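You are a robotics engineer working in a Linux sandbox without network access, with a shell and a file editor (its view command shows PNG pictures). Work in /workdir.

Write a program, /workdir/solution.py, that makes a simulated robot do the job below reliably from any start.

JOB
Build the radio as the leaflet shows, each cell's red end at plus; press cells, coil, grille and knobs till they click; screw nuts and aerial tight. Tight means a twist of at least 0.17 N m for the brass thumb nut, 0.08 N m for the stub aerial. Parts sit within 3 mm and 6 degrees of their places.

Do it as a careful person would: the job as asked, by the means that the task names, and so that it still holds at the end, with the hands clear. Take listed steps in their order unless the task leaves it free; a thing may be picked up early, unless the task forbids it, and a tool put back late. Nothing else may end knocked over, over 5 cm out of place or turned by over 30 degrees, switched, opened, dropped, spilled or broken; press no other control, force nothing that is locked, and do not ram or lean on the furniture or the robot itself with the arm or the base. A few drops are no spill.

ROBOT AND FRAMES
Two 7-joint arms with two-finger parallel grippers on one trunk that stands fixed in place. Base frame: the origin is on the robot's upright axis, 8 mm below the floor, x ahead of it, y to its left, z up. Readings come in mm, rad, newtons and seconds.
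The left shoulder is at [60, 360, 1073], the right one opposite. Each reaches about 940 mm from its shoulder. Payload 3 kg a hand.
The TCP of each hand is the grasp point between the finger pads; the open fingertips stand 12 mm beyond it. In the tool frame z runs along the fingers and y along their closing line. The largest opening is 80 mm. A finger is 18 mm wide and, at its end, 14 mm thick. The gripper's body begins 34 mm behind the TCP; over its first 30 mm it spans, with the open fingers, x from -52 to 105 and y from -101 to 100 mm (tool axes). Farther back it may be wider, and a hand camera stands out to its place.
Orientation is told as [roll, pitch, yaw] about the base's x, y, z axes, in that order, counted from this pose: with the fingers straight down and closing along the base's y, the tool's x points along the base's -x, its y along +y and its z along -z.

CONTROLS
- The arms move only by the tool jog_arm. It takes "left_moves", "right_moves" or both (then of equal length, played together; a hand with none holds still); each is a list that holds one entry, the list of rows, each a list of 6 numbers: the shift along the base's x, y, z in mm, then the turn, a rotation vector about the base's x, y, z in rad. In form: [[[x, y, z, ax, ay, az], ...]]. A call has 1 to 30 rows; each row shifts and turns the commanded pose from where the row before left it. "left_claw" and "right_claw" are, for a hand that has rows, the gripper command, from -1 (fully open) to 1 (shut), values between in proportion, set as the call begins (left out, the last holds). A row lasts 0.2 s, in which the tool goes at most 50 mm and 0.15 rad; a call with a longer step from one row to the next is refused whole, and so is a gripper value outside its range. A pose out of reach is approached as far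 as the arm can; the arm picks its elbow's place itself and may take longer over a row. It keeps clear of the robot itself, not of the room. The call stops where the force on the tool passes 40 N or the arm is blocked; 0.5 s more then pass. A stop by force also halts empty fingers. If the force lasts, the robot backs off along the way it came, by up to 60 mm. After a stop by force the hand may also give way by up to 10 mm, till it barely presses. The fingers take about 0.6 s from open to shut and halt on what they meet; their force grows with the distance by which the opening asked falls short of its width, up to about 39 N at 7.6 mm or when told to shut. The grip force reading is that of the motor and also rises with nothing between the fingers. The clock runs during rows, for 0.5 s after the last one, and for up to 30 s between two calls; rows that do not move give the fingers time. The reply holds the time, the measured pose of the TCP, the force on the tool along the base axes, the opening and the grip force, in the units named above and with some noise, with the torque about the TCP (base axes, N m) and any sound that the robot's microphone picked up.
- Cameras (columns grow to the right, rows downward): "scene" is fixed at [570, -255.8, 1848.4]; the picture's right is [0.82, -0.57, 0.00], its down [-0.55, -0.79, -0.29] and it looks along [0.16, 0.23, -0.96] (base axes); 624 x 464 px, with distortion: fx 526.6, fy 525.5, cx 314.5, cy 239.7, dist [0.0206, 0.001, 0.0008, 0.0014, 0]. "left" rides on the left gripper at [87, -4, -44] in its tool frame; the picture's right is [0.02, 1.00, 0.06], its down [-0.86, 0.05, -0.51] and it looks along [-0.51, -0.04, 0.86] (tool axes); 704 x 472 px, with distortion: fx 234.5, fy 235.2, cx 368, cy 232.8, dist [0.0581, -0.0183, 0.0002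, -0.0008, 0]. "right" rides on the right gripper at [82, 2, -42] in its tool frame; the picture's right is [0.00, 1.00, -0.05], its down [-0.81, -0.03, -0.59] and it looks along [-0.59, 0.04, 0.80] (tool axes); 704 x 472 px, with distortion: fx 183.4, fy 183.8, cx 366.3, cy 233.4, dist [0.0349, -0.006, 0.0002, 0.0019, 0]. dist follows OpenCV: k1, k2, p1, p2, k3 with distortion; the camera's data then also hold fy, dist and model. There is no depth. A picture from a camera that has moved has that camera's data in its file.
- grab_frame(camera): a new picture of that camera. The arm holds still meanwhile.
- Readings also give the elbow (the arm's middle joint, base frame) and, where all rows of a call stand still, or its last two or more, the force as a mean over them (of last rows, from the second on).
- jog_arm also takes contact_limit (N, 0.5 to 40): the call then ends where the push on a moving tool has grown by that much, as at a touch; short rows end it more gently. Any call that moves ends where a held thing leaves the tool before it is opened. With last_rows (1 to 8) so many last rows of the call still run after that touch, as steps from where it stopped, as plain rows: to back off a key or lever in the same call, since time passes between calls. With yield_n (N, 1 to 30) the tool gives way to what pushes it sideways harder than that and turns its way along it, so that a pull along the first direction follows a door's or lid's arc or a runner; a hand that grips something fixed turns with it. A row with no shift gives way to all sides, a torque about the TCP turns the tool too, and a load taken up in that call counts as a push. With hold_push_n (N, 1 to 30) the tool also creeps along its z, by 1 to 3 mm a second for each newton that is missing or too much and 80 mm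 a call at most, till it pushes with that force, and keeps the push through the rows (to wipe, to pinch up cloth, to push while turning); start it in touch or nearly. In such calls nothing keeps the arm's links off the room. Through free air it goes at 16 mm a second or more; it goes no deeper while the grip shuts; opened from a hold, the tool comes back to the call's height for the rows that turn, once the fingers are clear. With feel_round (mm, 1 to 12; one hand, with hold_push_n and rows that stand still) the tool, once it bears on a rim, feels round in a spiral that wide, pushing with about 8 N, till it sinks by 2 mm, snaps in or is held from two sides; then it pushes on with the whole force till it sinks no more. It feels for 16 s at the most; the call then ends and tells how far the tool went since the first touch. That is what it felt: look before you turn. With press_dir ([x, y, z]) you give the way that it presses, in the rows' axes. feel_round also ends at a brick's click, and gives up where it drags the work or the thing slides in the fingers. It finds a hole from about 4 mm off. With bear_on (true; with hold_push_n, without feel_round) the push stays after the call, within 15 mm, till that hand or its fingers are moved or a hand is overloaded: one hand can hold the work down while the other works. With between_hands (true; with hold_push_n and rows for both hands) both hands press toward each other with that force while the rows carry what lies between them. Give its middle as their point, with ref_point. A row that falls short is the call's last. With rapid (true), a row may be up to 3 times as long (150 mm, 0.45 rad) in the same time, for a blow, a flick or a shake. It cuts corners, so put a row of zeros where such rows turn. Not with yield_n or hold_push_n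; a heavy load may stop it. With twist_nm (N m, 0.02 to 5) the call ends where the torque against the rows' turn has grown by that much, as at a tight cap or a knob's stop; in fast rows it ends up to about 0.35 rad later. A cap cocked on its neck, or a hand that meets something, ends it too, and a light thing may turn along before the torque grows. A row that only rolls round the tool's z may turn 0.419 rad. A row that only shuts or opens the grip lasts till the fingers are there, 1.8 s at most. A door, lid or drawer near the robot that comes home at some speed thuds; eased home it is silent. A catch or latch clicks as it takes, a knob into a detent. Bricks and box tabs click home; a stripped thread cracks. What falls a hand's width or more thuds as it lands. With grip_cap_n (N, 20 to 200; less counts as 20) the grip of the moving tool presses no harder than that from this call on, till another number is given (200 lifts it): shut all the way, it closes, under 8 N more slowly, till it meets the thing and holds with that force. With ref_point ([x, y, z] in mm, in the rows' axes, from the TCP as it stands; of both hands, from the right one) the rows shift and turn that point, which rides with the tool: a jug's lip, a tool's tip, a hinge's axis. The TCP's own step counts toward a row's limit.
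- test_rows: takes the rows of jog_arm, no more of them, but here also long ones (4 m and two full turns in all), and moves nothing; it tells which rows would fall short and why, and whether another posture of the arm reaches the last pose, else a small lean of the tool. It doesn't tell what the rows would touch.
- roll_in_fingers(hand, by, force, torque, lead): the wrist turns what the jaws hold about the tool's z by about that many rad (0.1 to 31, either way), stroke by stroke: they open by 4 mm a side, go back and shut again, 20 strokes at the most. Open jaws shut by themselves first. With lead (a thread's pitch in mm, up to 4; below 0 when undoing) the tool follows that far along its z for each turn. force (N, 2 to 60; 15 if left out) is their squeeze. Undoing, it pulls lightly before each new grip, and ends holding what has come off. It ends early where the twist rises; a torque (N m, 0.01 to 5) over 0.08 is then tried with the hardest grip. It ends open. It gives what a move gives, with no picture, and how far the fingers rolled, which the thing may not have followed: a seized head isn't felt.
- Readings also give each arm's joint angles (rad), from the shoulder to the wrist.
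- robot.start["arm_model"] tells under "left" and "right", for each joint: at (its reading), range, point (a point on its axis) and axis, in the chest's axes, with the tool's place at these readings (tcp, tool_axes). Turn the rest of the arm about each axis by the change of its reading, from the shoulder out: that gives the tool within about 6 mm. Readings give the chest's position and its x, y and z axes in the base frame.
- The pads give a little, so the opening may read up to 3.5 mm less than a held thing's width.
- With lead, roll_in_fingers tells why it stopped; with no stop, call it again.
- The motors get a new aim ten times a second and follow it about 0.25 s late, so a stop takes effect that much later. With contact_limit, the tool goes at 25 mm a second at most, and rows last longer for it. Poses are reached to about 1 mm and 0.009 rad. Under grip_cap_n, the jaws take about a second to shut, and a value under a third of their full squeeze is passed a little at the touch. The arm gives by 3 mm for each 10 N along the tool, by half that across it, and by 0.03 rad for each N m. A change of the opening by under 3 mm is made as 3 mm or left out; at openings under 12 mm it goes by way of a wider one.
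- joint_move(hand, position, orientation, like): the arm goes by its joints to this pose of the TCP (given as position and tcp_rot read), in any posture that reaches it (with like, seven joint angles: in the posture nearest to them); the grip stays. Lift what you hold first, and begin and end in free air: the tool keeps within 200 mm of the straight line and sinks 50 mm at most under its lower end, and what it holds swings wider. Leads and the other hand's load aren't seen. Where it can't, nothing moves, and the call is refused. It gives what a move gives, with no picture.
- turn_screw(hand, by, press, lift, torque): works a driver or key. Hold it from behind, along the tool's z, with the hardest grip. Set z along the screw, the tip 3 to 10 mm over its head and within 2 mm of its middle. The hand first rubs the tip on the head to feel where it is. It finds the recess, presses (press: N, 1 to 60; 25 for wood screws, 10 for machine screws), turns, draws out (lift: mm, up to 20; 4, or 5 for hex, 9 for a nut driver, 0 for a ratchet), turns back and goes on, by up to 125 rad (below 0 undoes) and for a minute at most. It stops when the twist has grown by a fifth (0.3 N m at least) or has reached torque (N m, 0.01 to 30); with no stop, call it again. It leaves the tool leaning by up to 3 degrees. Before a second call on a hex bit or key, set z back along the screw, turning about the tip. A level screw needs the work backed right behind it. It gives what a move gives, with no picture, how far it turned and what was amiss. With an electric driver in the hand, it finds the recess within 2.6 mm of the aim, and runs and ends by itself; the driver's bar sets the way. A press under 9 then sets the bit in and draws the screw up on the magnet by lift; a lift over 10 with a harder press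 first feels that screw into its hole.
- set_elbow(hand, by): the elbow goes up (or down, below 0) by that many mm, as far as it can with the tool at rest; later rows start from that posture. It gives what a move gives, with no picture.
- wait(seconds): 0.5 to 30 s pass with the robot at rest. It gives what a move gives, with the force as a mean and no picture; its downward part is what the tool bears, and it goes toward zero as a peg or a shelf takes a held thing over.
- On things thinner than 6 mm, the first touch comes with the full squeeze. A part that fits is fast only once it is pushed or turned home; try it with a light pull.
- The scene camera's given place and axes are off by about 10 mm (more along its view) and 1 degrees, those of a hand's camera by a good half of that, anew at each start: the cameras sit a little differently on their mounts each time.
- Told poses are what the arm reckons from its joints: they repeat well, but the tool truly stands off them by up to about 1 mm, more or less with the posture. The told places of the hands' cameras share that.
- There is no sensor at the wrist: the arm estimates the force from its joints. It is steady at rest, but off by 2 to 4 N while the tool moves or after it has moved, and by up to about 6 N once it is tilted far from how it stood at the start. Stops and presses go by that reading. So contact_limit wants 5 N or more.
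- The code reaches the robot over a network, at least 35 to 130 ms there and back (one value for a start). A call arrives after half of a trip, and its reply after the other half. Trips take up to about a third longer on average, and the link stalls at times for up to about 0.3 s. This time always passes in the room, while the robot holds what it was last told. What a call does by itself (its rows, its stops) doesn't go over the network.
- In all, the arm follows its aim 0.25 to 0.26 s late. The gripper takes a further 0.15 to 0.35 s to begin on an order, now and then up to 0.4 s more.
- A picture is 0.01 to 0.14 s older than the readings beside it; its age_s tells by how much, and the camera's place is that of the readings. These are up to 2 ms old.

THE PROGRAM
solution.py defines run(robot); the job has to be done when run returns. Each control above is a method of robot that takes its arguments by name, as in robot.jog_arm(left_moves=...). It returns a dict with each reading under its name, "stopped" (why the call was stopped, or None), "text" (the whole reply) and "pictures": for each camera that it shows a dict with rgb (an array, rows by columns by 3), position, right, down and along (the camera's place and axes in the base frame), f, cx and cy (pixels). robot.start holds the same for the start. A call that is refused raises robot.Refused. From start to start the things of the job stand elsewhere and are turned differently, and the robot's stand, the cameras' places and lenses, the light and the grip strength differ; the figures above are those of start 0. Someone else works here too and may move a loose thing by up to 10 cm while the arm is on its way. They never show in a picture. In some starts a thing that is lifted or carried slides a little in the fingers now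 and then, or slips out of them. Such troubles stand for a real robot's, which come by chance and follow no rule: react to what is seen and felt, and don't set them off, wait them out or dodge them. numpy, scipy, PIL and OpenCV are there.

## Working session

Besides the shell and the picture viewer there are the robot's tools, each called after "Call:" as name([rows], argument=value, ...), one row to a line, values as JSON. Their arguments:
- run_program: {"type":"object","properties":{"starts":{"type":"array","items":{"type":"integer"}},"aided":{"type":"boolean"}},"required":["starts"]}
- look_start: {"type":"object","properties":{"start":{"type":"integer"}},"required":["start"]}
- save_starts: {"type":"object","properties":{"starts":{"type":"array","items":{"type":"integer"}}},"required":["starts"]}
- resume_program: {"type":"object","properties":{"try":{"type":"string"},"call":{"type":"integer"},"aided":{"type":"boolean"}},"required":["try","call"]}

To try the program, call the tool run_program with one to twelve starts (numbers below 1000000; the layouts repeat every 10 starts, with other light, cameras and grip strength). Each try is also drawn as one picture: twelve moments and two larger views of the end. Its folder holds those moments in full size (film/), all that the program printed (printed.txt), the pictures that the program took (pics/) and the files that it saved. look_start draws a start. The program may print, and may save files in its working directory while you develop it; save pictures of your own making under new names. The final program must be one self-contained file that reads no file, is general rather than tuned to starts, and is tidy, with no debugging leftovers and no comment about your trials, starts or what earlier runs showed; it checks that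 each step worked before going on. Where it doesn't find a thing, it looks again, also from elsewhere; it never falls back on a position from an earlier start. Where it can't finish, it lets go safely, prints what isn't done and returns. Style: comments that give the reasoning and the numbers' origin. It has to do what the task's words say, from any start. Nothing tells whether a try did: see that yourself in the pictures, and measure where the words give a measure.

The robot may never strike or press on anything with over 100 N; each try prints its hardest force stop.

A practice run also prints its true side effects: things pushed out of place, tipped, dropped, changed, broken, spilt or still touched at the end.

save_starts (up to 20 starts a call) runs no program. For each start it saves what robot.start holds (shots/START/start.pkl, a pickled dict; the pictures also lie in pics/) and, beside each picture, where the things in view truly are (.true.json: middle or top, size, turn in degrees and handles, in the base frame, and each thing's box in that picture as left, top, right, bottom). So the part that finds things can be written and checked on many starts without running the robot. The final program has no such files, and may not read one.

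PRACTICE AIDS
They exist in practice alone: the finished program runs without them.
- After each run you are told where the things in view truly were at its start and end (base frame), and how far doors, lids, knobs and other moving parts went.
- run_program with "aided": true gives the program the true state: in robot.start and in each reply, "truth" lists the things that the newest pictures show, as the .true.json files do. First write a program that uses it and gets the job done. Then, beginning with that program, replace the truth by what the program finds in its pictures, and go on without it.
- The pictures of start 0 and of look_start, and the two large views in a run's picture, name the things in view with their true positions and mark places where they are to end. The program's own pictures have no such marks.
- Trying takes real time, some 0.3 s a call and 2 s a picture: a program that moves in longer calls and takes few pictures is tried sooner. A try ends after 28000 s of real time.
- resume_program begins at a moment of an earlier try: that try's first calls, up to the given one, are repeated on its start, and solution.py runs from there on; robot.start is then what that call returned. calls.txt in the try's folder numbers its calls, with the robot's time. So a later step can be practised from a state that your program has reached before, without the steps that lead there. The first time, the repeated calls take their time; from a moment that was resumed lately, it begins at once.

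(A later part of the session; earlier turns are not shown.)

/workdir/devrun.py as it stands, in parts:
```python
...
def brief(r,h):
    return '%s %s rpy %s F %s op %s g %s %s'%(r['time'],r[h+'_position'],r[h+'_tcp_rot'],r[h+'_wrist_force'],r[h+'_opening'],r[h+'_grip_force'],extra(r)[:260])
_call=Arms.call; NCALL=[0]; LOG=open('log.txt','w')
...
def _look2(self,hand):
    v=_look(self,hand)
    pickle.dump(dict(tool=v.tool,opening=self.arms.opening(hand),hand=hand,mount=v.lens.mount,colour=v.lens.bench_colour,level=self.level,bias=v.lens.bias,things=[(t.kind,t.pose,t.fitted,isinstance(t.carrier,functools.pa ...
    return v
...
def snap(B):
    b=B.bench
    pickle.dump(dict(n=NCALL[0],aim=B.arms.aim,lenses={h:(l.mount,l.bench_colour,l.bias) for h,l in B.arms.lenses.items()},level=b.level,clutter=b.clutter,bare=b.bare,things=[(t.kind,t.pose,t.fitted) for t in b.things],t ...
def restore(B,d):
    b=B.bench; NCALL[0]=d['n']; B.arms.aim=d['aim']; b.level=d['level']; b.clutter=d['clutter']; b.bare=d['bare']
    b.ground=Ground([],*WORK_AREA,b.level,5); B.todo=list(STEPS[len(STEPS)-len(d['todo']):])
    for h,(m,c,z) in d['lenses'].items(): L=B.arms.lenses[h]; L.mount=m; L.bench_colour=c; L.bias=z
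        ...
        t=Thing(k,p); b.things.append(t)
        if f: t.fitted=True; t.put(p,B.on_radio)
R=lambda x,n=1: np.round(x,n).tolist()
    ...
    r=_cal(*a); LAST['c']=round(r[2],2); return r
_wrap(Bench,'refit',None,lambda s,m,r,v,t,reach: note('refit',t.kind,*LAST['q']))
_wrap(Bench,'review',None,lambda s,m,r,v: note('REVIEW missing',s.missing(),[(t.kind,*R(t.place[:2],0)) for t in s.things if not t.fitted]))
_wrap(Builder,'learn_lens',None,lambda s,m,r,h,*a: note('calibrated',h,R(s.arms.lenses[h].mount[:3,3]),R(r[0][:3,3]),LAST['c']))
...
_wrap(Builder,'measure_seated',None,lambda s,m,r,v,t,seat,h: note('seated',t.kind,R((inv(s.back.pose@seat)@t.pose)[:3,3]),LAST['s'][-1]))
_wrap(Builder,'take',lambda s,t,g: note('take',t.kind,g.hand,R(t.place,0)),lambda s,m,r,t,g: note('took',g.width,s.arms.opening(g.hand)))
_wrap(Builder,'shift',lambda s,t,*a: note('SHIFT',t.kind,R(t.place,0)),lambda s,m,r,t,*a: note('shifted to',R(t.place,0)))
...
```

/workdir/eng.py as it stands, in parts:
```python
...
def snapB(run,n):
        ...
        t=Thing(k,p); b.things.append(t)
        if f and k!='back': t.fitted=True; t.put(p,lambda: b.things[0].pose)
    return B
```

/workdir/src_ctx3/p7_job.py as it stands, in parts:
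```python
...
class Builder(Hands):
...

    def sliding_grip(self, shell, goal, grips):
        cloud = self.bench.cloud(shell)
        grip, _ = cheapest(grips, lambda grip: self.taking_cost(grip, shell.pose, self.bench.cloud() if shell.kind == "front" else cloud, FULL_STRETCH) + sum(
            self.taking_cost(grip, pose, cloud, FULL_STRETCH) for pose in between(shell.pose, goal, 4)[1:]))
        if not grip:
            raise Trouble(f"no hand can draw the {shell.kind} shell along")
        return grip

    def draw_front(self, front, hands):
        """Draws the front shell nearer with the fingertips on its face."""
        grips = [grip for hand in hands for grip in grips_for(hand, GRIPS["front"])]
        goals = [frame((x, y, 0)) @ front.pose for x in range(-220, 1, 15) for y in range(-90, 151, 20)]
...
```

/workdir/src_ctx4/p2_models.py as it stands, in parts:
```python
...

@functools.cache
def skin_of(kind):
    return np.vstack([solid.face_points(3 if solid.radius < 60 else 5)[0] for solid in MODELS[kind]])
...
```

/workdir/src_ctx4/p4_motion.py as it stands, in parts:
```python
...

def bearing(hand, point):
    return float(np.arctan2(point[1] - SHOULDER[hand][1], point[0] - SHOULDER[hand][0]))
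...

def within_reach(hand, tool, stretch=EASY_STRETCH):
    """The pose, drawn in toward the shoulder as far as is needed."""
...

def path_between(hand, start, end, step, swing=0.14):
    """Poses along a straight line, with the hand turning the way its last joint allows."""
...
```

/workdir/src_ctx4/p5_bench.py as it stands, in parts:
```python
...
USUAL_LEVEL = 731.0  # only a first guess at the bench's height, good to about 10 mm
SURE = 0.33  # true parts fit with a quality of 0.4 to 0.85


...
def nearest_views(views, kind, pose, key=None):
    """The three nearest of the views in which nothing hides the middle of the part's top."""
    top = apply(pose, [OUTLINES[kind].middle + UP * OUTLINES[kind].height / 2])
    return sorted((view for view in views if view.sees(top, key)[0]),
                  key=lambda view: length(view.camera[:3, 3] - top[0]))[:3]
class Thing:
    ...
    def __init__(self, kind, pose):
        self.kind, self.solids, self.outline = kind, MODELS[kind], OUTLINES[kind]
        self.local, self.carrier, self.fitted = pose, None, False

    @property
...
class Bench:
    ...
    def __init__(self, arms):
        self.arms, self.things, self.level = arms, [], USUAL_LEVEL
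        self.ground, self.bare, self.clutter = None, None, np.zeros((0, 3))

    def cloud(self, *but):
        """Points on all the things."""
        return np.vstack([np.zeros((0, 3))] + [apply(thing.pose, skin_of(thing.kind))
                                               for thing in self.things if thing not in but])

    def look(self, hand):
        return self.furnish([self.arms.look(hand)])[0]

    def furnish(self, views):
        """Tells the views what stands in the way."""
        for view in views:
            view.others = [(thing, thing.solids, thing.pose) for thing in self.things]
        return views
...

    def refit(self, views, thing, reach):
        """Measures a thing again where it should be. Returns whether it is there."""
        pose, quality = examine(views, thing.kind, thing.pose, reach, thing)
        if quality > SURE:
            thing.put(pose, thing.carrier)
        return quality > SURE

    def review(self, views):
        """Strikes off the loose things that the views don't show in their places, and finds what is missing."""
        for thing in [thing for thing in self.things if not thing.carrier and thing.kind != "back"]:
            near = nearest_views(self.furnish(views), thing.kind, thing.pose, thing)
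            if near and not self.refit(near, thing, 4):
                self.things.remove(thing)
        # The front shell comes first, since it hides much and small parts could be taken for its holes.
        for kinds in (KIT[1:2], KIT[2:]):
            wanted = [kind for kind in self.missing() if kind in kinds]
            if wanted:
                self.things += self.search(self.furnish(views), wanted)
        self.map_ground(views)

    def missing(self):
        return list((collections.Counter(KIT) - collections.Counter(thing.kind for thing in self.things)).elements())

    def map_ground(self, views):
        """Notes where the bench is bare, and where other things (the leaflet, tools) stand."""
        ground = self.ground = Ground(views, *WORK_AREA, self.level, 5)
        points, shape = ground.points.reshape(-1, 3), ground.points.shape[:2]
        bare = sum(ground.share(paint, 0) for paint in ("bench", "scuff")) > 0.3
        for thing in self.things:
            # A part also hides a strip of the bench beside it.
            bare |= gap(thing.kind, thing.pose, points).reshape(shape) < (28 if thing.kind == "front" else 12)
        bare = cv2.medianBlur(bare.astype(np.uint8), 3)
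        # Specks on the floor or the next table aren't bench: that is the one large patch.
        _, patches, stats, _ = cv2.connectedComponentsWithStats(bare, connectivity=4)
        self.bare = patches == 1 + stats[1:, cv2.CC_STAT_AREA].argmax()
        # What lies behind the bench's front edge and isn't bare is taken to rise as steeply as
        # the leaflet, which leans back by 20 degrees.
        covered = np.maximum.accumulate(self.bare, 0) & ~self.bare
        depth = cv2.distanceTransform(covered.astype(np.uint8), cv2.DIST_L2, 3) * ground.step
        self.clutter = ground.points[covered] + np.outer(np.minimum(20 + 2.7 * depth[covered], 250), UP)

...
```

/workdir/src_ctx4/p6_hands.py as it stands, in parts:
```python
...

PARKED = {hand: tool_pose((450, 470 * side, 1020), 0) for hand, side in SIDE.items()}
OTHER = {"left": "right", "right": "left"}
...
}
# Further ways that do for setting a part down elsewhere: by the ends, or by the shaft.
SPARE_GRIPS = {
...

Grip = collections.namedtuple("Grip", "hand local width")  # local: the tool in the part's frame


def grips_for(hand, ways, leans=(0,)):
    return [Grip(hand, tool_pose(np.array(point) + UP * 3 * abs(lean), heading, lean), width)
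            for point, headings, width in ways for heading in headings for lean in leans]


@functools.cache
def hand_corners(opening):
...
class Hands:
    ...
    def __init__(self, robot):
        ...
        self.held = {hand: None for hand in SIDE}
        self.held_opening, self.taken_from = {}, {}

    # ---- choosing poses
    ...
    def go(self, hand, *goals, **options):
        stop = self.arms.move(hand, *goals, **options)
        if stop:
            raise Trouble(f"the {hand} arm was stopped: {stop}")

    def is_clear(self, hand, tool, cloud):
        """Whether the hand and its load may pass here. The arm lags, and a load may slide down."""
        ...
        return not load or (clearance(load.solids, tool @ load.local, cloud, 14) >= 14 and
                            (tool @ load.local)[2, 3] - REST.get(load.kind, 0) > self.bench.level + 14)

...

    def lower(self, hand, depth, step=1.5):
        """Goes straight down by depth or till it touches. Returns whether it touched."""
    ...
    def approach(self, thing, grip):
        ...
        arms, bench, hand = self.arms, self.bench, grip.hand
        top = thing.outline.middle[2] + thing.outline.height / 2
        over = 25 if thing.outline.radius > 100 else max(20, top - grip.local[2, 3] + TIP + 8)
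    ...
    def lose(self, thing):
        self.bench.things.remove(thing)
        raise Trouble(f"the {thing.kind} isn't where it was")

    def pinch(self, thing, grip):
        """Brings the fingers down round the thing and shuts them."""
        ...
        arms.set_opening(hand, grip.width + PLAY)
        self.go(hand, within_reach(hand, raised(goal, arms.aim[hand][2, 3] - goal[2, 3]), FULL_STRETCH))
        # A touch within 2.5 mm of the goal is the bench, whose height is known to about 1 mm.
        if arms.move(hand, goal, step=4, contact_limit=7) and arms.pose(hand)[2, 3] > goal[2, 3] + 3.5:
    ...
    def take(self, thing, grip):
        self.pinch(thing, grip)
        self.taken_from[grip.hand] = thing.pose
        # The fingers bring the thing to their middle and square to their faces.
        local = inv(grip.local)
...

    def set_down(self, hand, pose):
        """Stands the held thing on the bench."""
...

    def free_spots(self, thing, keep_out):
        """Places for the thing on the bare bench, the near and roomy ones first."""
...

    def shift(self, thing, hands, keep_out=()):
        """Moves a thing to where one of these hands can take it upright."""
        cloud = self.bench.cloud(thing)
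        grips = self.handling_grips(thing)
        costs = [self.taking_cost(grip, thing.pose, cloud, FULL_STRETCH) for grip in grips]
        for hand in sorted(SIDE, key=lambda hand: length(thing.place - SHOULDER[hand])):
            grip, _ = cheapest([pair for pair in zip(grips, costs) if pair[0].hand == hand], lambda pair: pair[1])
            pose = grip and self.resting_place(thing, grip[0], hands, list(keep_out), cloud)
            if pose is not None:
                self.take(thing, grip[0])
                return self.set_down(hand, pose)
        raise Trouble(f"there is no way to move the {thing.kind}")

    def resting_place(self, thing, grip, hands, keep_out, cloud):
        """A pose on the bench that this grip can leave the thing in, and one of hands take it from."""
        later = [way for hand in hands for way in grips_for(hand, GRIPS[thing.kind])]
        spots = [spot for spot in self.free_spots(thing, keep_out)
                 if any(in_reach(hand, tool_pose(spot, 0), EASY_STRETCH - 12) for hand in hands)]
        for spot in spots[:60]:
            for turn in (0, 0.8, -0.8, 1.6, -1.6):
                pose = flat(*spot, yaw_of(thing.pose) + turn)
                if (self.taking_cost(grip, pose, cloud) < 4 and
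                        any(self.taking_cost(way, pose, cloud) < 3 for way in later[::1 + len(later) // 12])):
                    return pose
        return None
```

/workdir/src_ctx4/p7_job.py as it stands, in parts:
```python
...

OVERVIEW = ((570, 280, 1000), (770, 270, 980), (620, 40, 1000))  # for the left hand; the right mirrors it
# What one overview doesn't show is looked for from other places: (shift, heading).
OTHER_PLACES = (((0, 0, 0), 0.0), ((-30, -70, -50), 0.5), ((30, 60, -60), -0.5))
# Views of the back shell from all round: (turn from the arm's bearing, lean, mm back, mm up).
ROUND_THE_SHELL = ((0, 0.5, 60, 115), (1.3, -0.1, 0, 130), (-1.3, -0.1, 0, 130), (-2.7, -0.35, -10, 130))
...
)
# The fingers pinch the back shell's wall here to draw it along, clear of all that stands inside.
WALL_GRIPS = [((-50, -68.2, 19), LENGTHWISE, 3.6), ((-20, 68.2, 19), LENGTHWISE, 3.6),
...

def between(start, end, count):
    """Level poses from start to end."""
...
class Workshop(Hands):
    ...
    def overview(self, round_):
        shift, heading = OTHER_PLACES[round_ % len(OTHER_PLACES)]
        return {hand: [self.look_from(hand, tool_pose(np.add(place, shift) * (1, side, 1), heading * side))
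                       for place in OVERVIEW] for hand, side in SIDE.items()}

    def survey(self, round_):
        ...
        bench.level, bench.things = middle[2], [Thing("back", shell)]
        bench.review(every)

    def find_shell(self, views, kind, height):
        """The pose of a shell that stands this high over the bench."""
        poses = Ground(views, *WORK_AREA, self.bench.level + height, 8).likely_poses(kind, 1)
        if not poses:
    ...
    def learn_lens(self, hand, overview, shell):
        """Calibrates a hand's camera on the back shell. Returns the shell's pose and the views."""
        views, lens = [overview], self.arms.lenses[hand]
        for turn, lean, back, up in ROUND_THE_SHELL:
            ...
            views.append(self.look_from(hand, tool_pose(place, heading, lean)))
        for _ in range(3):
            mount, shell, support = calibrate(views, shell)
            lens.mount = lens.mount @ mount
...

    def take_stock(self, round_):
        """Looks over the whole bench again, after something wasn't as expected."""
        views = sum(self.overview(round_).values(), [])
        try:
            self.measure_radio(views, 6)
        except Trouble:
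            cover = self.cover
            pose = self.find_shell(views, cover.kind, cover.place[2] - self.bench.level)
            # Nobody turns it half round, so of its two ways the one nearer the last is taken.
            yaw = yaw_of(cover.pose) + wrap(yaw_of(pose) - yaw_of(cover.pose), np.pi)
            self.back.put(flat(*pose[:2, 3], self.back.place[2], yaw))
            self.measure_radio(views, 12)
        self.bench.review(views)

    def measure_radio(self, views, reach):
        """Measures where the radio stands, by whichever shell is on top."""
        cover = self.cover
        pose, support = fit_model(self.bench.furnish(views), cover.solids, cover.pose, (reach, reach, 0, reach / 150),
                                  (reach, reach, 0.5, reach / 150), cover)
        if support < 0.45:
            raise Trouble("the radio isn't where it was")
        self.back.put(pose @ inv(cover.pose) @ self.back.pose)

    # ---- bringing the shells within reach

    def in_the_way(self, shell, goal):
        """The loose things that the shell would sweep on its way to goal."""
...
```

```bash
cd /workdir && python3 - <<'E'
from ed import *
# ---- models
sub('src/p2_models.py','''@functools.cache
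def gripper''','''def heights_of(kind, pose):
    """How high the points of a part's skin lie."""
    return skin_of(kind) @ pose[2, :3] + pose[2, 3]


@functools.cache
def gripper''')
# ---- motion
P='src/p4_motion.py'
sub(P,'''def bearing(hand''','''def lean_of(tool):
    return float(np.arctan2(-tool[2, 0], -tool[2, 2]))


def withdrawn(tool, height):
    """The hand this much higher, on the way that leads straight out from between its fingers."""
    way = UP - tool[:3, 1] * tool[2, 1]
    return frame(way * height / way[2]) @ tool


def bearing(hand''')
between(P,"def within_reach","def path_between",'''def upper_arm_lean(hand, tool):
    """About what the second joint reads, from the arm model's lengths of upper arm and forearm."""
    wrist, upper, fore = wrist_of(hand, tool) - SHOULDER[hand], 326.6, 392.8
    opening = (upper ** 2 + wrist @ wrist - fore ** 2) / (2 * upper * length(wrist))
    return np.arccos(unit(wrist)[2]) - np.arccos(min(opening, 1)) - 0.255


def within_reach(hand, tool, stretch=EASY_STRETCH):
    """The pose, moved toward the shoulder or away from it as far as is needed.

    With the upper arm upright, two joints share an axis and can wind each other to their ends.
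    """
    tool = tool.copy()
    for _ in range(100):
        way = int(upper_arm_lean(hand, tool) < 0.2) - int(stretch_of(hand, tool) >= stretch)
        if not way:
            break
        tool[:2, 3] += 3 * way * unit(tool[:2, 3] - SHOULDER[hand][:2])
    return tool


''')
# ---- bench
P='src/p5_bench.py'
sub(P,"        self.ground, self.bare, self.clutter = None, None, np.zeros((0, 3))\n","""        self.ground, self.bare, self.clutter = None, None, np.zeros((0, 3))
        self.last_seen = {}  # for each kind, where such a part went missing

    def loose(self, kind):
        return [thing for thing in self.things if thing.kind == kind and not thing.fitted]

    def is_tumbled(self, thing):
        \"\"\"Whether the thing lies otherwise than upright on the bench.\"\"\"
        return tilt_of(thing.pose) > 0.08 or thing.place[2] - REST.get(thing.kind, 0) > self.level + 3

    def strike_off(self, thing, shift=0):
        self.things.remove(thing)
        self.last_seen[thing.kind] = np.r_[(thing.place + shift)[:2], self.level]
""")
between(P,"    def refit(","    def missing(",'''    def refit(self, views, thing, reach):
        """Measures a thing again where it should be. Returns whether it is there."""
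        if self.is_tumbled(thing):
            pose, quality = examine_tumbled(views, thing.kind, thing.pose, 0, thing)
        else:
            pose, quality = examine(views, thing.kind, thing.pose, reach, thing)
        if quality > STILL_THERE:
            thing.put(pose, thing.carrier)
        return quality > STILL_THERE

    def review(self, views):
        """Strikes off the loose things that the views don't show in their places, and finds what is missing.

        Returns the things newly found.
        """
        for thing in [thing for thing in self.things if not thing.carrier and thing.kind != "back"]:
            near = nearest_views(self.furnish(views), thing.kind, thing.pose, thing)
            if near and not self.refit(near, thing, 4):
                self.strike_off(thing)
        known = len(self.things)
        # The front shell comes first, since it hides much and small parts could be taken for its holes.
        for kinds in (KIT[1:2], KIT[2:]):
            wanted = [kind for kind in self.missing() if kind in kinds]
            if wanted:
                self.things += self.search(self.furnish(views), wanted)
        return self.things[known:]

    def stray_patches(self, views, kind, count):
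        """The places where most of a part's colours show that no known thing accounts for."""
        points, places = self.ground.points.reshape(-1, 3), []
        score = np.max([np.mean([paint_votes(view, paint, points + UP * height) == 3 for view in self.furnish(views)], 0)
                        for paint in painted_points(kind) for height in (10, 30, 55)], 0) ** 2
        blur = functools.partial(cv2.GaussianBlur, score.reshape(self.bare.shape), (0, 0))
        width = OUTLINES[kind].radius / self.ground.step / 2
        on_bench = cv2.morphologyEx(np.pad(self.bare, 10).astype(np.uint8), cv2.MORPH_CLOSE, np.ones((19, 19)))
        score = ((blur(width) - blur(3 * width)) * on_bench[10:-10, 10:-10]).ravel()
        for _ in range(count):
            places.append(points[score.argmax()])
            score[length(points - places[-1]) < 90] = 0
        return places

''')
sub(P,"SURE = 0.33  # true parts fit with a quality of 0.4 to 0.85\n","""# True parts fit with a quality of 0.4 to 0.9, in the hand's shadow with as little as 0.3; an empty
# place gives less than 0.1.
SURE, STILL_THERE = 0.33, 0.2
""")
sub(P,"    top = apply(pose, [OUTLINES[kind].middle + UP * OUTLINES[kind].height / 2])\n","    top = np.array([[*apply(pose, OUTLINES[kind].middle)[:2], heights_of(kind, pose).max()]])\n")
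# ---- hands
P='src/p6_hands.py'
sub(P,"tool_pose((450, 470 * side, 1020), 0)","tool_pose((600, 600 * side, 980), 0)")
between(P,"# Further ways that do","Grip = collections",'''# Where a part can be pinched to move it, however it lies: (the point between the pads, headings, width).
BOARD_PINCH = [((0, 0, 17), LENGTHWISE + CROSSWISE, 18), ((0, 0, 35), ALL_ROUND, 6)]
PINCHES = {
    "coil": [((0, 0, 0), LENGTHWISE, 15.3), ((0, 0, 0), CROSSWISE, 52)],
    "cell": [((x, 0, 0), LENGTHWISE, 17.3) for x in (0, -20, 20)] + [((0, 0, 0), CROSSWISE, 65)],
    "choke": [((0, 0, 13), LENGTHWISE, 24), ((0, 0, 13), CROSSWISE, 28)],
    "speaker": [((0, 0, 24), ALL_ROUND, 56), ((0, 0, 7), ALL_ROUND, 27)],
    "blue board": BOARD_PINCH,
    "green board": BOARD_PINCH,
    "front": [((0, 20, 38), LENGTHWISE, 24)],
    "nut": [((0, 0, 9.5), ALL_ROUND, 25)],
    "grille": [((0, 0, 10), ALL_ROUND, 56)],
    "red knob": [((0, 0, 8), ALL_ROUND, 24)],
    "white knob": [((0, 0, 8), ALL_ROUND, 32)],
    "aerial": [((0, 0, 34), ALL_ROUND, 11.5), ((0, 0, 52), ALL_ROUND, 11.5)],
}
# How far the fingers can lean before the hand's body or its camera meets the bench. The first, with
# the camera uppermost, adds 90 mm of reach.
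LEAN_RANGE = (-0.81, 0.41)
# Views of a place from all round: (turn from the arm's bearing, lean, mm back, mm up).
ALL_ROUND_VIEWS = ((0, 0.5, 60, 115), (1.3, -0.1, 0, 130), (-1.3, -0.1, 0, 130), (-2.7, -0.35, -10, 130))

''')
between(P,"def grips_for","@functools.cache\ndef hand_corners",'''def grips_for(hand, ways, leans=(0,)):
    return [Grip(hand, tool_pose(point, heading, lean), width)
            for point, headings, width in ways for heading in headings for lean in leans]


''')
sub(P,"        self.held_opening, self.taken_from = {}, {}\n","        self.held_opening = {}\n        self.home = {}  # for each kind, where such a part last stood on the bench\n")
sub(P,'''        stop = self.arms.move(hand, *goals, **options)
        if stop:
''','''        stop = self.arms.move(hand, *goals, **options)
        if stop and "left the tool" in stop:
            self.held_opening[hand] = np.inf
        if stop:
''')
sub(P,"(tool @ load.local)[2, 3] - REST.get(load.kind, 0) > self.bench.level + 14)","heights_of(load.kind, tool @ load.local).min() > self.bench.level + 14)")
sub(P,'''    def lower(self''','''    def look_round(self, hand, place, higher=0):
        views = []
        for turn, lean, back, up in ALL_ROUND_VIEWS:
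            heading = bearing(hand, place) + SIDE[hand] * turn
            tool = within_reach(hand, tool_pose(apply(flat(*place, heading), (-back, 0, up + higher)), heading, lean))
            while clearance(whole_hand(80), tool, self.bench.clutter) < 15:
                tool = frame((-10, 0, 10)) @ tool
            views.append(self.look_from(hand, tool))
        return views

    def find_at(self, kind, place):
        """Looks from all round for a part that lies near this place at any tilt. Returns whether it does."""
        bench = self.bench
        views = self.look_round(min(SIDE, key=lambda hand: length(place - SHOULDER[hand])), place, 25)
        pose, quality = best_tumbled(views, kind, tumbled_poses(views, kind, place, 90, 24))
        if quality > SURE:
            thing = Thing(kind, pose)
            if not bench.is_tumbled(thing):
                thing.put(flat(*pose[:3, 3], yaw_of(pose)))
            bench.things.append(thing)
        return quality > SURE

    def lower(self''')
between(P,"        top = thing.outline.middle[2]","    def pinch(",'''        tips = apply(thing.pose @ grip.local, hand_corners(round(grip.width)))[:, 2].min()
        over = 25 if thing.outline.radius > 100 else max(20, heights_of(thing.kind, thing.pose).max() - tips + 8)
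        views = []
        for height, reach in ((over + 70, 6), (over, 2)):
            self.travel(hand, within_reach(hand, withdrawn(thing.pose @ grip.local, height), FULL_STRETCH))
            if not views and abs(arms.opening(hand) - min(grip.width + 30, 80)) > 4:
                arms.set_opening(hand, grip.width + 30)
            views.append(bench.look(hand))
            if not bench.refit(views[-1:], thing, reach):
                self.lose(thing)
        bench.refit(views, thing, 0)

    def lose(self, thing):
        if thing.kind != "back":
            self.bench.strike_off(thing)
        raise Trouble(f"the {thing.kind} isn't where it was")

''')
sub(P,"self.go(hand, within_reach(hand, raised(goal, arms.aim[hand][2, 3] - goal[2, 3]), FULL_STRETCH))","self.go(hand, within_reach(hand, withdrawn(goal, arms.aim[hand][2, 3] - goal[2, 3]), FULL_STRETCH))")
sub(P,"# A touch within 2.5 mm","# A touch within 3.5 mm")
sub(P,"        self.taken_from[grip.hand] = thing.pose\n","        if not self.bench.is_tumbled(thing):\n            self.home[thing.kind] = thing.pose\n")
between(P,"    def set_down(","    def free_spots(",'''    def leaving(self, kind, grip, pose):
        """The pose nearest to this upright one that the grip can leave a part in, and how far it then drops."""
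        tool = pose @ grip.local
        tool = tool_pose(tool[:3, 3], heading_of(tool), np.clip(lean_of(tool), *LEAN_RANGE))
        pose = tool @ inv(grip.local)
        foot = heights_of(kind, pose).min()
        drop = max(0, foot + 1 - apply(tool, hand_corners(round(grip.width)))[:, 2].min())
        return raised(pose, self.bench.level - foot + drop), drop

    def set_down(self, hand, pose):
        """Stands the held thing on the bench."""
        thing, arms = self.held[hand], self.arms

        def goal():
            grip = Grip(hand, inv(thing.local), arms.opening(hand))
            return self.leaving(thing.kind, grip, pose)[0] @ grip.local

        self.travel(hand, raised(goal(), 16))
        self.check_hold(hand, self.bench.look(hand))
        self.go(hand, raised(goal(), 8))
        self.lower(hand, 10, 2)
        self.release(hand, PLAY)
        tipped = tilt_of(thing.pose) > 0.1
        thing.put(flat(*thing.place[:2], pose[2, 3], yaw_of(thing.pose)))
        self.go(hand, within_reach(hand, raised(arms.aim[hand], thing.outline.height + 10), FULL_STRETCH), step=20)
        if tipped:  # it has still had to fall onto its foot, or onto its side
            self.bench.strike_off(thing)
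            self.find_at(thing.kind, self.bench.last_seen[thing.kind])

    def put_back(self, hand):
        """Stands the held thing where it was taken from, or on a free spot."""
        thing = self.held[hand]
        pose = self.resting_place(thing, Grip(hand, inv(thing.local), self.arms.opening(hand)), list(SIDE), [])
        if pose is None:
            raise Trouble(f"there is no room to put the {thing.kind} down")
        self.set_down(hand, pose)

    # ---- making room

    def handling_grips(self, thing):
        """The grips by which a thing can be moved and stood upright, the best first."""
        kind, cloud, options = thing.kind, self.bench.cloud(), []
        for rank, way in enumerate(PINCHES[kind]):
            for pinch in grips_for(None, [way], np.arange(-15, 16) * 0.2):
                tool = thing.pose @ pinch.local
                lean, slope = lean_of(tool), abs(tool[2, 1])
                # A round part always offers a level closing line.
                if not LEAN_RANGE[0] < lean < LEAN_RANGE[1] + 0.15 or slope > (0.2 if len(way[1]) > 4 else 0.5):
                    continue
                # Rising keeps the tips off the ground; beyond 9 mm along the fingers, the pads end.
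                for hand, rise in itertools.product(SIDE, (3, 6, min(10, 8.5 / np.cos(lean)))):
                    grip = Grip(hand, inv(thing.pose) @ raised(tool, rise), pinch.width)
                    cost = self.taking_cost(grip, thing.pose, cloud, FULL_STRETCH)
                    if cost < np.inf:
                        left, drop = self.leaving(kind, grip, np.eye(4))
                        cost += 0.7 * rank + 2 * abs(lean) + 3 * slope + 0.15 * rise + 8 * tilt_of(left) + 0.3 * drop
                        options.append((cost, grip))
        return [grip for _, grip in sorted(options, key=lambda option: option[0])]

''')
between(P,"    def shift(",None,'''    def shift(self, thing, hands, keep_out=()):
        """Moves a thing to where one of these hands can take it upright."""
        grips = self.handling_grips(thing)
        best = [[grip for grip in grips if grip.hand == hand][:2] for hand in SIDE]
        for grip in [grip for grip in grips if any(grip is other for other in sum(best, []))]:
            pose = self.resting_place(thing, grip, hands, list(keep_out))
            if pose is not None:
                self.take(thing, grip)
                return self.set_down(grip.hand, pose)
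        raise Trouble(f"there is no way to move the {thing.kind}")

    def resting_place(self, thing, grip, hands, keep_out):
        """A pose on the bench that this grip can leave the thing in, and one of hands take it from."""
        cloud = self.bench.cloud(thing)
        later = [way for hand in hands for way in grips_for(hand, GRIPS[thing.kind])]
        spots = [spot for spot in self.free_spots(thing, keep_out)
                 if any(in_reach(hand, tool_pose(spot, 0), EASY_STRETCH - 12) for hand in hands)
                 and stretch_of(grip.hand, tool_pose(spot, 0)) < EASY_STRETCH + 60 * abs(lean_of(grip.local))]
        yaw = heading_of(thing.pose @ grip.local) - heading_of(grip.local)
        poses = [flat(*spot, yaw + turn) for spot in spots[:60] for turn in (0, 0.8, -0.8, 1.6, -1.6)]
        if self.bench.is_tumbled(thing) and thing.kind in self.home and not keep_out:
            poses.insert(0, self.home[thing.kind])
        for pose in poses:
            if (clearance(thing.solids, pose, cloud) > 3
                    and self.taking_cost(grip, self.leaving(thing.kind, grip, pose)[0], cloud) < 5
                    and any(self.taking_cost(way, pose, cloud) < 3.5 for way in later[::1 + len(later) // 12])):
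                return pose
        return None
''')
# ---- job
P='src/p7_job.py'
between(P,"OVERVIEW = ","# What one overview",'''# (place, lean) for the left hand; the right mirrors it.
OVERVIEW = (((600, 285, 970), -0.25), ((770, 270, 980), 0), ((620, 40, 1000), 0))
''')
between(P,"# Views of the back shell from all","LID = ","")
sub(P,'''heading * side))
                       for place in OVERVIEW]''','''heading * side, lean))
                       for place, lean in OVERVIEW]''')
between(P,"        views, lens = [overview]","        for _ in range(3):\n            mount","        views, lens = [overview] + self.look_round(hand, shell[:3, 3]), self.arms.lenses[hand]\n")
sub(P,"        bench.review(every)\n","        bench.review(every)\n        bench.map_ground(every)\n        if bench.missing():\n            self.take_stock(1)\n")
between(P,"    def take_stock(","    def measure_radio(",'''    def take_stock(self, round_):
        """Looks over the whole bench again, after something wasn't as expected."""
        bench, views = self.bench, sum(self.overview(round_).values(), [])
        if "front" not in bench.missing():  # else it may have fallen onto the radio and hide it
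            self.find_radio(views)
        # From afar, a part on its side can pass for an upright one, so each find is looked at closely.
        finds = bench.review(views)
        for thing in finds:
            bench.things.remove(thing)
        for kind in bench.missing():
            places = [np.r_[thing.place[:2], bench.level] for thing in finds if thing.kind == kind]
            places += [bench.last_seen.pop(kind)] if kind in bench.last_seen else []
            if not any(self.find_at(kind, place) for place in places):
                any(self.find_at(kind, place) for place in bench.stray_patches(views, kind, 2))
        bench.map_ground(views)

    def find_radio(self, views):
        try:
            self.measure_radio(views, 6)
        except Trouble:
            cover = self.cover
            pose = self.find_shell(views, cover.kind, cover.place[2] - self.bench.level)
            # Nobody turns it half round, so of its two ways the one nearer the last is taken.
            yaw = yaw_of(cover.pose) + wrap(yaw_of(pose) - yaw_of(cover.pose), np.pi)
            self.back.put(flat(*pose[:2, 3], self.back.place[2], yaw))
            self.measure_radio(views, 12)

''')
between(P,"# The fingers pinch the back shell","def between(",'''# The fingers pinch the back shell's wall at one of these places to draw it along.
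WALL_GRIPS = ([((x, y, 20.5), LENGTHWISE, 3.6) for x in (-70, -40, -10, 20, 45, 75) for y in (-68.2, 68.2)]
              + [((x, 0, 20.5), CROSSWISE, 3.6) for x in (-118.2, 118.2)])


''')
sub(P,"            grip = self.sliding_grip(back, goal, grips, self.bench.cloud(back))\n","            grip = self.sliding_grip(back, goal, grips)\n")
between(P,"    def sliding_grip(","        if not grip:",'''    def sliding_grip(self, shell, goal, grips):
        """The grip that suits the whole way. Drawn from beside its middle, a shell would swing round."""
        cloud, others, way = self.bench.cloud(), self.bench.cloud(shell), goal[:3, 3] - shell.place

        def cost(grip):
            lever = abs(np.cross(way, (shell.pose @ grip.local)[:3, 3] - shell.place)[2]) / (length(way) + 10)
            return lever / 12 + self.taking_cost(grip, shell.pose, cloud, FULL_STRETCH) + sum(
                self.taking_cost(grip, pose, others, FULL_STRETCH) for pose in between(shell.pose, goal, 4)[1:])

        grip, _ = cheapest(grips, cost)
''')
sub(P,"self.sliding_grip(front, goal, grips, self.bench.cloud())","self.sliding_grip(front, goal, grips)")
sub(P,"FACE + TIP + 6), ALL_ROUND","FACE + TIP + 8), ALL_ROUND")
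sub(P,"[thing for thing in self.bench.things if thing.kind == step.kind and not thing.fitted]","self.bench.loose(step.kind)")
# ---- build
P='src/p8_build.py'
sub(P,"ATTEMPTS = 6","ATTEMPTS = 7")
between(P,"        for _ in range(4):\n            parts","    # ---- putting it in",'''        for _ in range(6):
            parts = self.bench.loose(step.kind)
            if not parts:
                raise Trouble(f"the {step.kind} isn't to be seen")
            # Whatever has fallen is stood on the bench first, since it may lie in the way.
            fallen = [thing for thing in self.bench.things if not thing.fitted and self.bench.is_tumbled(thing)]
            if fallen:
                self.shift(fallen[0], self.hands_for(fallen[0], self.back.pose))
                continue
            thing, grip, _, hands = min(((thing, *self.plan(step, thing)) for thing in parts), key=lambda plan: plan[2])
            if grip:
                return thing, grip
            if not hands:
                self.place_radio()
            elif step.kind == "front":
                self.draw_front(thing, hands)
            else:
                self.shift(thing, hands)
        raise Trouble(f"the {step.kind} can't be taken where it lies")

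    def check_inside(self, hand):
        """Before the radio is shut, checks that the parts that merely lie in it are still in their places."""
        views = [self.look_from(hand, tool_pose(self.back.place + UP * 150, bearing(hand, self.back.place) + turn))
                 for turn in (-0.7, 0.7)]
        self.measure_radio(views, 5)
        for thing in [thing for thing in self.bench.things if thing.fitted and not thing.fitted.finish]:
            seat = thing.local
            if not self.measure_seated(views, thing, seat, 0) or self.height_over(thing, seat) > 2.5:
                self.todo.insert(0, thing.fitted)
                self.lose(thing)
            thing.local = seat

    def already_in(self, step):
        """A part that rests in this step's guides, as after a slip right over them, and a grip for it."""
        for thing, turn in itertools.product(self.bench.loose(step.kind), seat_turns(step.kind)):
            off = inv(self.back.pose @ step.seat @ flat(0, 0, 0, turn)) @ thing.pose
            askew = tilt_of(off) if thing.outline.is_round else length(turn_between(np.eye(4), off))
            if length(off[:2, 3]) < 2 and off[2, 3] < step.rests + 2 and askew < 0.07:
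                cloud = self.bench.cloud(thing)
                grips = [grip for hand in SIDE for grip in grips_for(hand, GRIPS[step.kind])]
                grip, _ = cheapest(grips, lambda grip: self.cost(grip.hand, thing.pose @ grip.local, grip.width, cloud))
                if grip:
                    return thing, grip, step.seat @ flat(0, 0, 0, turn)
        return None

''')
sub(P,"    def press(self, thing, hand, snaps):","    def press(self, thing, hand):")
sub(P,"        if arms.snaps == snaps:\n            arms.set_opening","        if not arms.snaps:\n            arms.set_opening")
sub(P,"if arms.snaps == snaps and force:","if not arms.snaps and force:")
sub(P,"elif arms.snaps == snaps:","elif not arms.snaps:")
sub(P,"if arms.snaps == snaps:","if not arms.snaps:")
sub(P,'''            self.measure_seated(view, thing, seat, max(0, self.height_over(thing, seat) - turns * PITCH / 2))
''','''            if not self.measure_seated([view], thing, seat, max(0, self.height_over(thing, seat) - turns * PITCH / 2)):
                self.lose(thing)
''')
between(P,"    def measure_seated(","    # ---- the whole job",'''    def measure_seated(self, views, thing, seat, height):
        """Measures how high a part stands in its seat, beginning at height. Returns whether it is there."""
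        tip = 1e-6 if thing.outline.is_round else 0.01
        pose, support = fit_model(views, thing.solids, raised(self.back.pose @ seat, height), (0, 0, 4),
                                  (0.5, 0.5, 4, tip), thing)
        if support > 0.35:
            thing.put(pose, self.on_radio)
        return support > 0.35

    def bring(self, step):
        """Takes a part for this step and lowers it into its guides."""
        thing, grip = self.choose(step)
        if step.kind == "front":
            self.check_inside(grip.hand)
        seat, _ = self.seating(step, grip, self.bench.cloud(thing))
        if seat is None:
            raise Trouble(f"the hand doesn't reach the place of the {step.kind}")
        self.take(thing, grip)
        self.arms.snaps = 0
        self.insert(step, thing, grip.hand, seat)
        if step.finish != "screw":
            self.release(grip.hand, 4 if step.kind == "cell" else 6, self.on_radio)  # the cells lie close together
        return thing, grip, seat

    def fit(self, step):
        found = self.already_in(step)
        thing, grip, seat = found or self.bring(step)
        hand = grip.hand
        if found:
            (self.take if step.finish == "screw" else self.approach)(thing, grip)
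        if step.finish == "screw":
            self.screw(thing, hand, seat, grip)
        elif step.finish == "press":
            self.press(thing, hand)
        self.go(hand, within_reach(hand, raised(self.arms.aim[hand], 65), FULL_STRETCH))
        if not step.finish and (not self.measure_seated([self.bench.look(hand)], thing, seat, 0)
                                or self.height_over(thing, seat) > 2.5):
            self.lose(thing)
        thing.put(self.back.pose @ seat, self.on_radio)
        thing.fitted, self.arms.snaps = step, 0

''')
sub(P,"                self.bench.things.remove(thing)\n","""                # The hand runs on by some 45 mm before the slip is noticed.
                self.bench.strike_off(thing, 45 * unit(self.home.get(thing.kind, thing.pose)[:3, 3] - thing.place))
""")
between(P,"        # What lies on the radio without","    def attempt(","\n")
sub('src/p5_bench.py',"        self.local, self.carrier, self.fitted = pose, None, False\n","        self.local, self.carrier = pose, None\n        self.fitted = None  # the step that it has been used for\n")
# ---- dev
P='devrun.py'
sub(P,"return '%s %s rpy %s F %s op %s g %s %s'%(r['time'],","return '%s j%s %s rpy %s F %s op %s g %s %s'%(r['time'],np.round(r[h+'_joint angles'][:3],1).tolist(),")
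sub(P,"(t.kind,t.pose,t.fitted,isinstance","(t.kind,t.pose,bool(t.fitted),isinstance")
sub(P,"things=[(t.kind,t.pose,t.fitted) for t in b.things],","home=B.home,things=[(t.kind,t.pose,t.fitted and tuple(t.fitted)) for t in b.things],")
sub(P,"if f: t.fitted=True;","if f: t.fitted=Step(*f);")
sub(P,"B.todo=list(STEPS[len(STEPS)-len(d['todo']):])","B.todo=[Step(*s) for s in d['todo']]; B.home=d['home']")
sub(P,"_wrap(Bench,'refit',None,lambda s,m,r,v,t,reach: note('refit',t.kind,*LAST['q']))","""_et=examine_tumbled
def examine_tumbled(*a,**k):
    r=_et(*a,**k); LAST['q']=(R(r[0][:3,3]-a[2][:3,3]),round(r[1],2),'at',R(r[0][:3,3]),'tilt',R(tilt_of(r[0]),2)); return r
_wrap(Bench,'refit',None,lambda s,m,r,v,t,reach: (reach!=4 or LAST['q'][1]<.4) and note('refit',t.kind,*LAST['q']))
_wrap(Builder,'find_at',None,lambda s,m,r,k,p: note('FIND',k,R(p,0),r,*LAST['q'][1:]))""")
sub(P,"note('REVIEW missing',s.missing(),[(t.kind,*R(t.place[:2],0)) for t in s.things if not t.fitted])","note('REVIEW missing',s.missing(),'new',[(t.kind,*map(int,t.place[:2])) for t in r])")
sub(P,"note('take',t.kind,g.hand,R(t.place,0))","note('take',t.kind,g.hand,R(t.place,0),'lean',R(lean_of(t.pose@g.local),2),R(lean_of(g.local),2),R(g.local[:3,3]))")
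sub('eng.py',"t.fitted=True; t.put","t.fitted=Step(*f); t.put")
sub('eng.py',"    return B","    B.todo=[Step(*s) for s in d['todo']]; B.home=d.get('home',{})\n    return B")
E
./build.sh devrun.py; grep -n "snaps" src/*.py; python3 -c "
import pickle;d=pickle.load(open('/workdir/shots/2/start.pkl','rb'));print(list(d))"; ls runs/021_start4/snap*
```

```text
src/p4_motion.py:106:        self.snaps = 0  # how often a part has been heard to snap home
src/p4_motion.py:123:        self.snaps += len(re.findall("heard:.*(snap|click)", reply["text"]))
src/p8_build.py:125:        if not arms.snaps:
src/p8_build.py:131:            if not arms.snaps and force:
src/p8_build.py:133:            elif not arms.snaps:
src/p8_build.py:136:        if not arms.snaps:
src/p8_build.py:184:        self.arms.snaps = 0
src/p8_build.py:205:        thing.fitted, self.arms.snaps = step, 0
['stopped', 'text', 'time', 'left_position', 'left_tcp_rot', 'left_wrist_force', 'left_ft_torque', 'left_opening', 'left_grip_force', 'left_joint angles', 'left_elbow', 'right_position', 'right_tcp_rot', 'right_wrist_force', 'right_ft_torque', 'right_opening', 'right_grip_force', 'right_joint angles', 'right_elbow', 'chest position', 'chest axes', 'pictures', 'arm_model']
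runs/021_start4/snap0046.pkl
```

```bash
cd /workdir && python3 - <<'E'
from ed import *
sub('src/p8_build.py',"[thing for thing in self.bench.things if not thing.fitted and self.bench.is_tumbled(thing)]","[thing for thing in self.bench.things[1:] if not thing.fitted and self.bench.is_tumbled(thing)]")
E
cat > tum2.py <<'E'
from eng import *; import eng,pickle,sys,time
C=pickle.load(open('tumcache.pkl','rb')) if os.path.exists('tumcache.pkl') else {}
for run in ('021_start2','021_start4','021_start6'):
    D=pickle.load(open(f'runs/{run}/drops.pkl','rb')); S=pickle.load(open(sorted(glob.glob(f'runs/{run}/snap*'))[0],'rb'))
    for kind,place,ns,truth in D:
        V=runviews(run,ns); views=[V[n] for n in ns]
        if (run,kind) not in C: C[run,kind]=best_tumbled(views,kind,tumbled_poses(views,kind,place,90,24)); pickle.dump(C,open('tumcache.pkl','wb'))
        pose,q=C[run,kind]
        if q<.33: continue
        B=Builder(eng._FakeRobot()); b=B.bench; b.level=S['level']; b.clutter=S['clutter']; b.bare=S['bare']; b.ground=Ground([],*WORK_AREA,b.level,5)
        t=Thing(kind,pose); b.things=views[0].things+[t]; t0=time.time(); G=B.handling_grips(t); t1=time.time()
        if not G: print(run[-1],kind,'NO GRIP',round(tilt_of(pose),2)); continue
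        g=G[0]; p=B.resting_place(t,g,list(SIDE),[]); L,drop=B.leaving(kind,g,np.eye(4))
        print(run[-1],kind,'tilt %.2f n %d'%(tilt_of(pose),len(G)),g.hand,g.width,'lean %.2f slope %.2f local %.2f resid %.2f drop %.1f'%(lean_of(pose@g.local),(pose@g.local)[2,1],lean_of(g.local),tilt_of(L),drop),p is not None and np.round(p[:2,3]),'t %.1f %.1f'%(t1-t0,time.time()-t1))
E
timeout 550 python3 -u tum2.py
```

```text
2 cell NO GRIP 0.01
2 choke NO GRIP 2.01
2 green board tilt 0.27 n 564 left 6 lean -0.06 slope 0.04 local 0.20 resid 0.00 drop 0.0 [615. 210.] t 3.1 0.0
2 blue board tilt 0.54 n 241 left 6 lean -0.06 slope 0.00 local -0.60 resid 0.00 drop 0.0 [615. 210.] t 1.2 0.0
2 nut NO GRIP 0.98
2 red knob tilt 0.36 n 151 left 24 lean -0.24 slope -0.03 local -0.60 resid 0.00 drop 0.0 [ 645. -180.] t 1.5 0.1
2 aerial tilt 1.68 n 12 right 11.5 lean -0.52 slope 0.02 local -2.20 resid 1.39 drop 0.0 [ 675. -165.] t 0.4 0.0
4 cell NO GRIP 0.01
4 choke tilt 0.01 n 73 left 24 lean 0.00 slope 0.01 local 0.00 resid 0.00 drop 0.0 [615. 105.] t 0.6 0.1
4 speaker tilt 0.09 n 389 left 56 lean 0.07 slope -0.05 local -0.00 resid 0.00 drop 0.0 [630. 120.] t 6.6 0.0
4 green board tilt 0.00 n 770 right 18 lean 0.00 slope 0.00 local -0.00 resid 0.00 drop 0.0 [ 720. -240.] t 3.5 0.0
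4 blue board tilt 0.38 n 258 right 6 lean 0.02 slope -0.05 local 0.40 resid 0.00 drop 0.0 [ 720. -240.] t 1.3 0.0
4 red knob tilt 1.56 n 1 left 24 lean -0.76 slope 0.04 local 0.80 resid 0.39 drop 0.2 [630. 105.] t 0.2 0.0
4 aerial tilt 1.62 n 31 right 11.5 lean 0.22 slope 0.01 local -1.40 resid 0.59 drop 0.0 [ 705. -225.] t 0.4 0.0
4 grille tilt 0.46 n 136 right 56 lean 0.06 slope 0.02 local -0.40 resid 0.00 drop 0.0 [630. 150.] t 0.8 0.0
6 coil tilt 0.01 n 22 right 52 lean -0.20 slope -0.01 local -0.20 resid 0.00 drop 0.0 [ 540. -120.] t 0.6 0.0
6 cell tilt 0.02 n 18 right 17.3 lean 0.02 slope -0.00 local -0.00 resid 0.00 drop 0.0 [615. 180.] t 1.1 0.0
6 choke tilt 1.10 n 35 right 24 lean -0.50 slope -0.00 local 0.60 resid 0.19 drop 0.0 [630. 165.] t 0.3 0.0
6 speaker tilt 0.54 n 134 left 56 lean -0.06 slope -0.04 local -0.60 resid 0.00 drop 0.0 [765. 135.] t 1.9 0.0
6 blue board tilt 0.48 n 61 left 18 lean 0.03 slope 0.22 local -0.40 resid 0.00 drop 0.0 [615. 180.] t 1.5 0.0
6 nut tilt 0.55 n 9 left 25 lean -0.26 slope -0.11 local -0.80 resid 0.00 drop 0.0 [ 540. -120.] t 1.1 0.1
6 red knob NO GRIP 0.2
6 aerial tilt 1.40 n 18 right 11.5 lean 0.20 slope -0.02 local -1.20 resid 0.39 drop 0.0 [ 570. -135.] t 0.5 0.1
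6 grille NO GRIP 1.15
```

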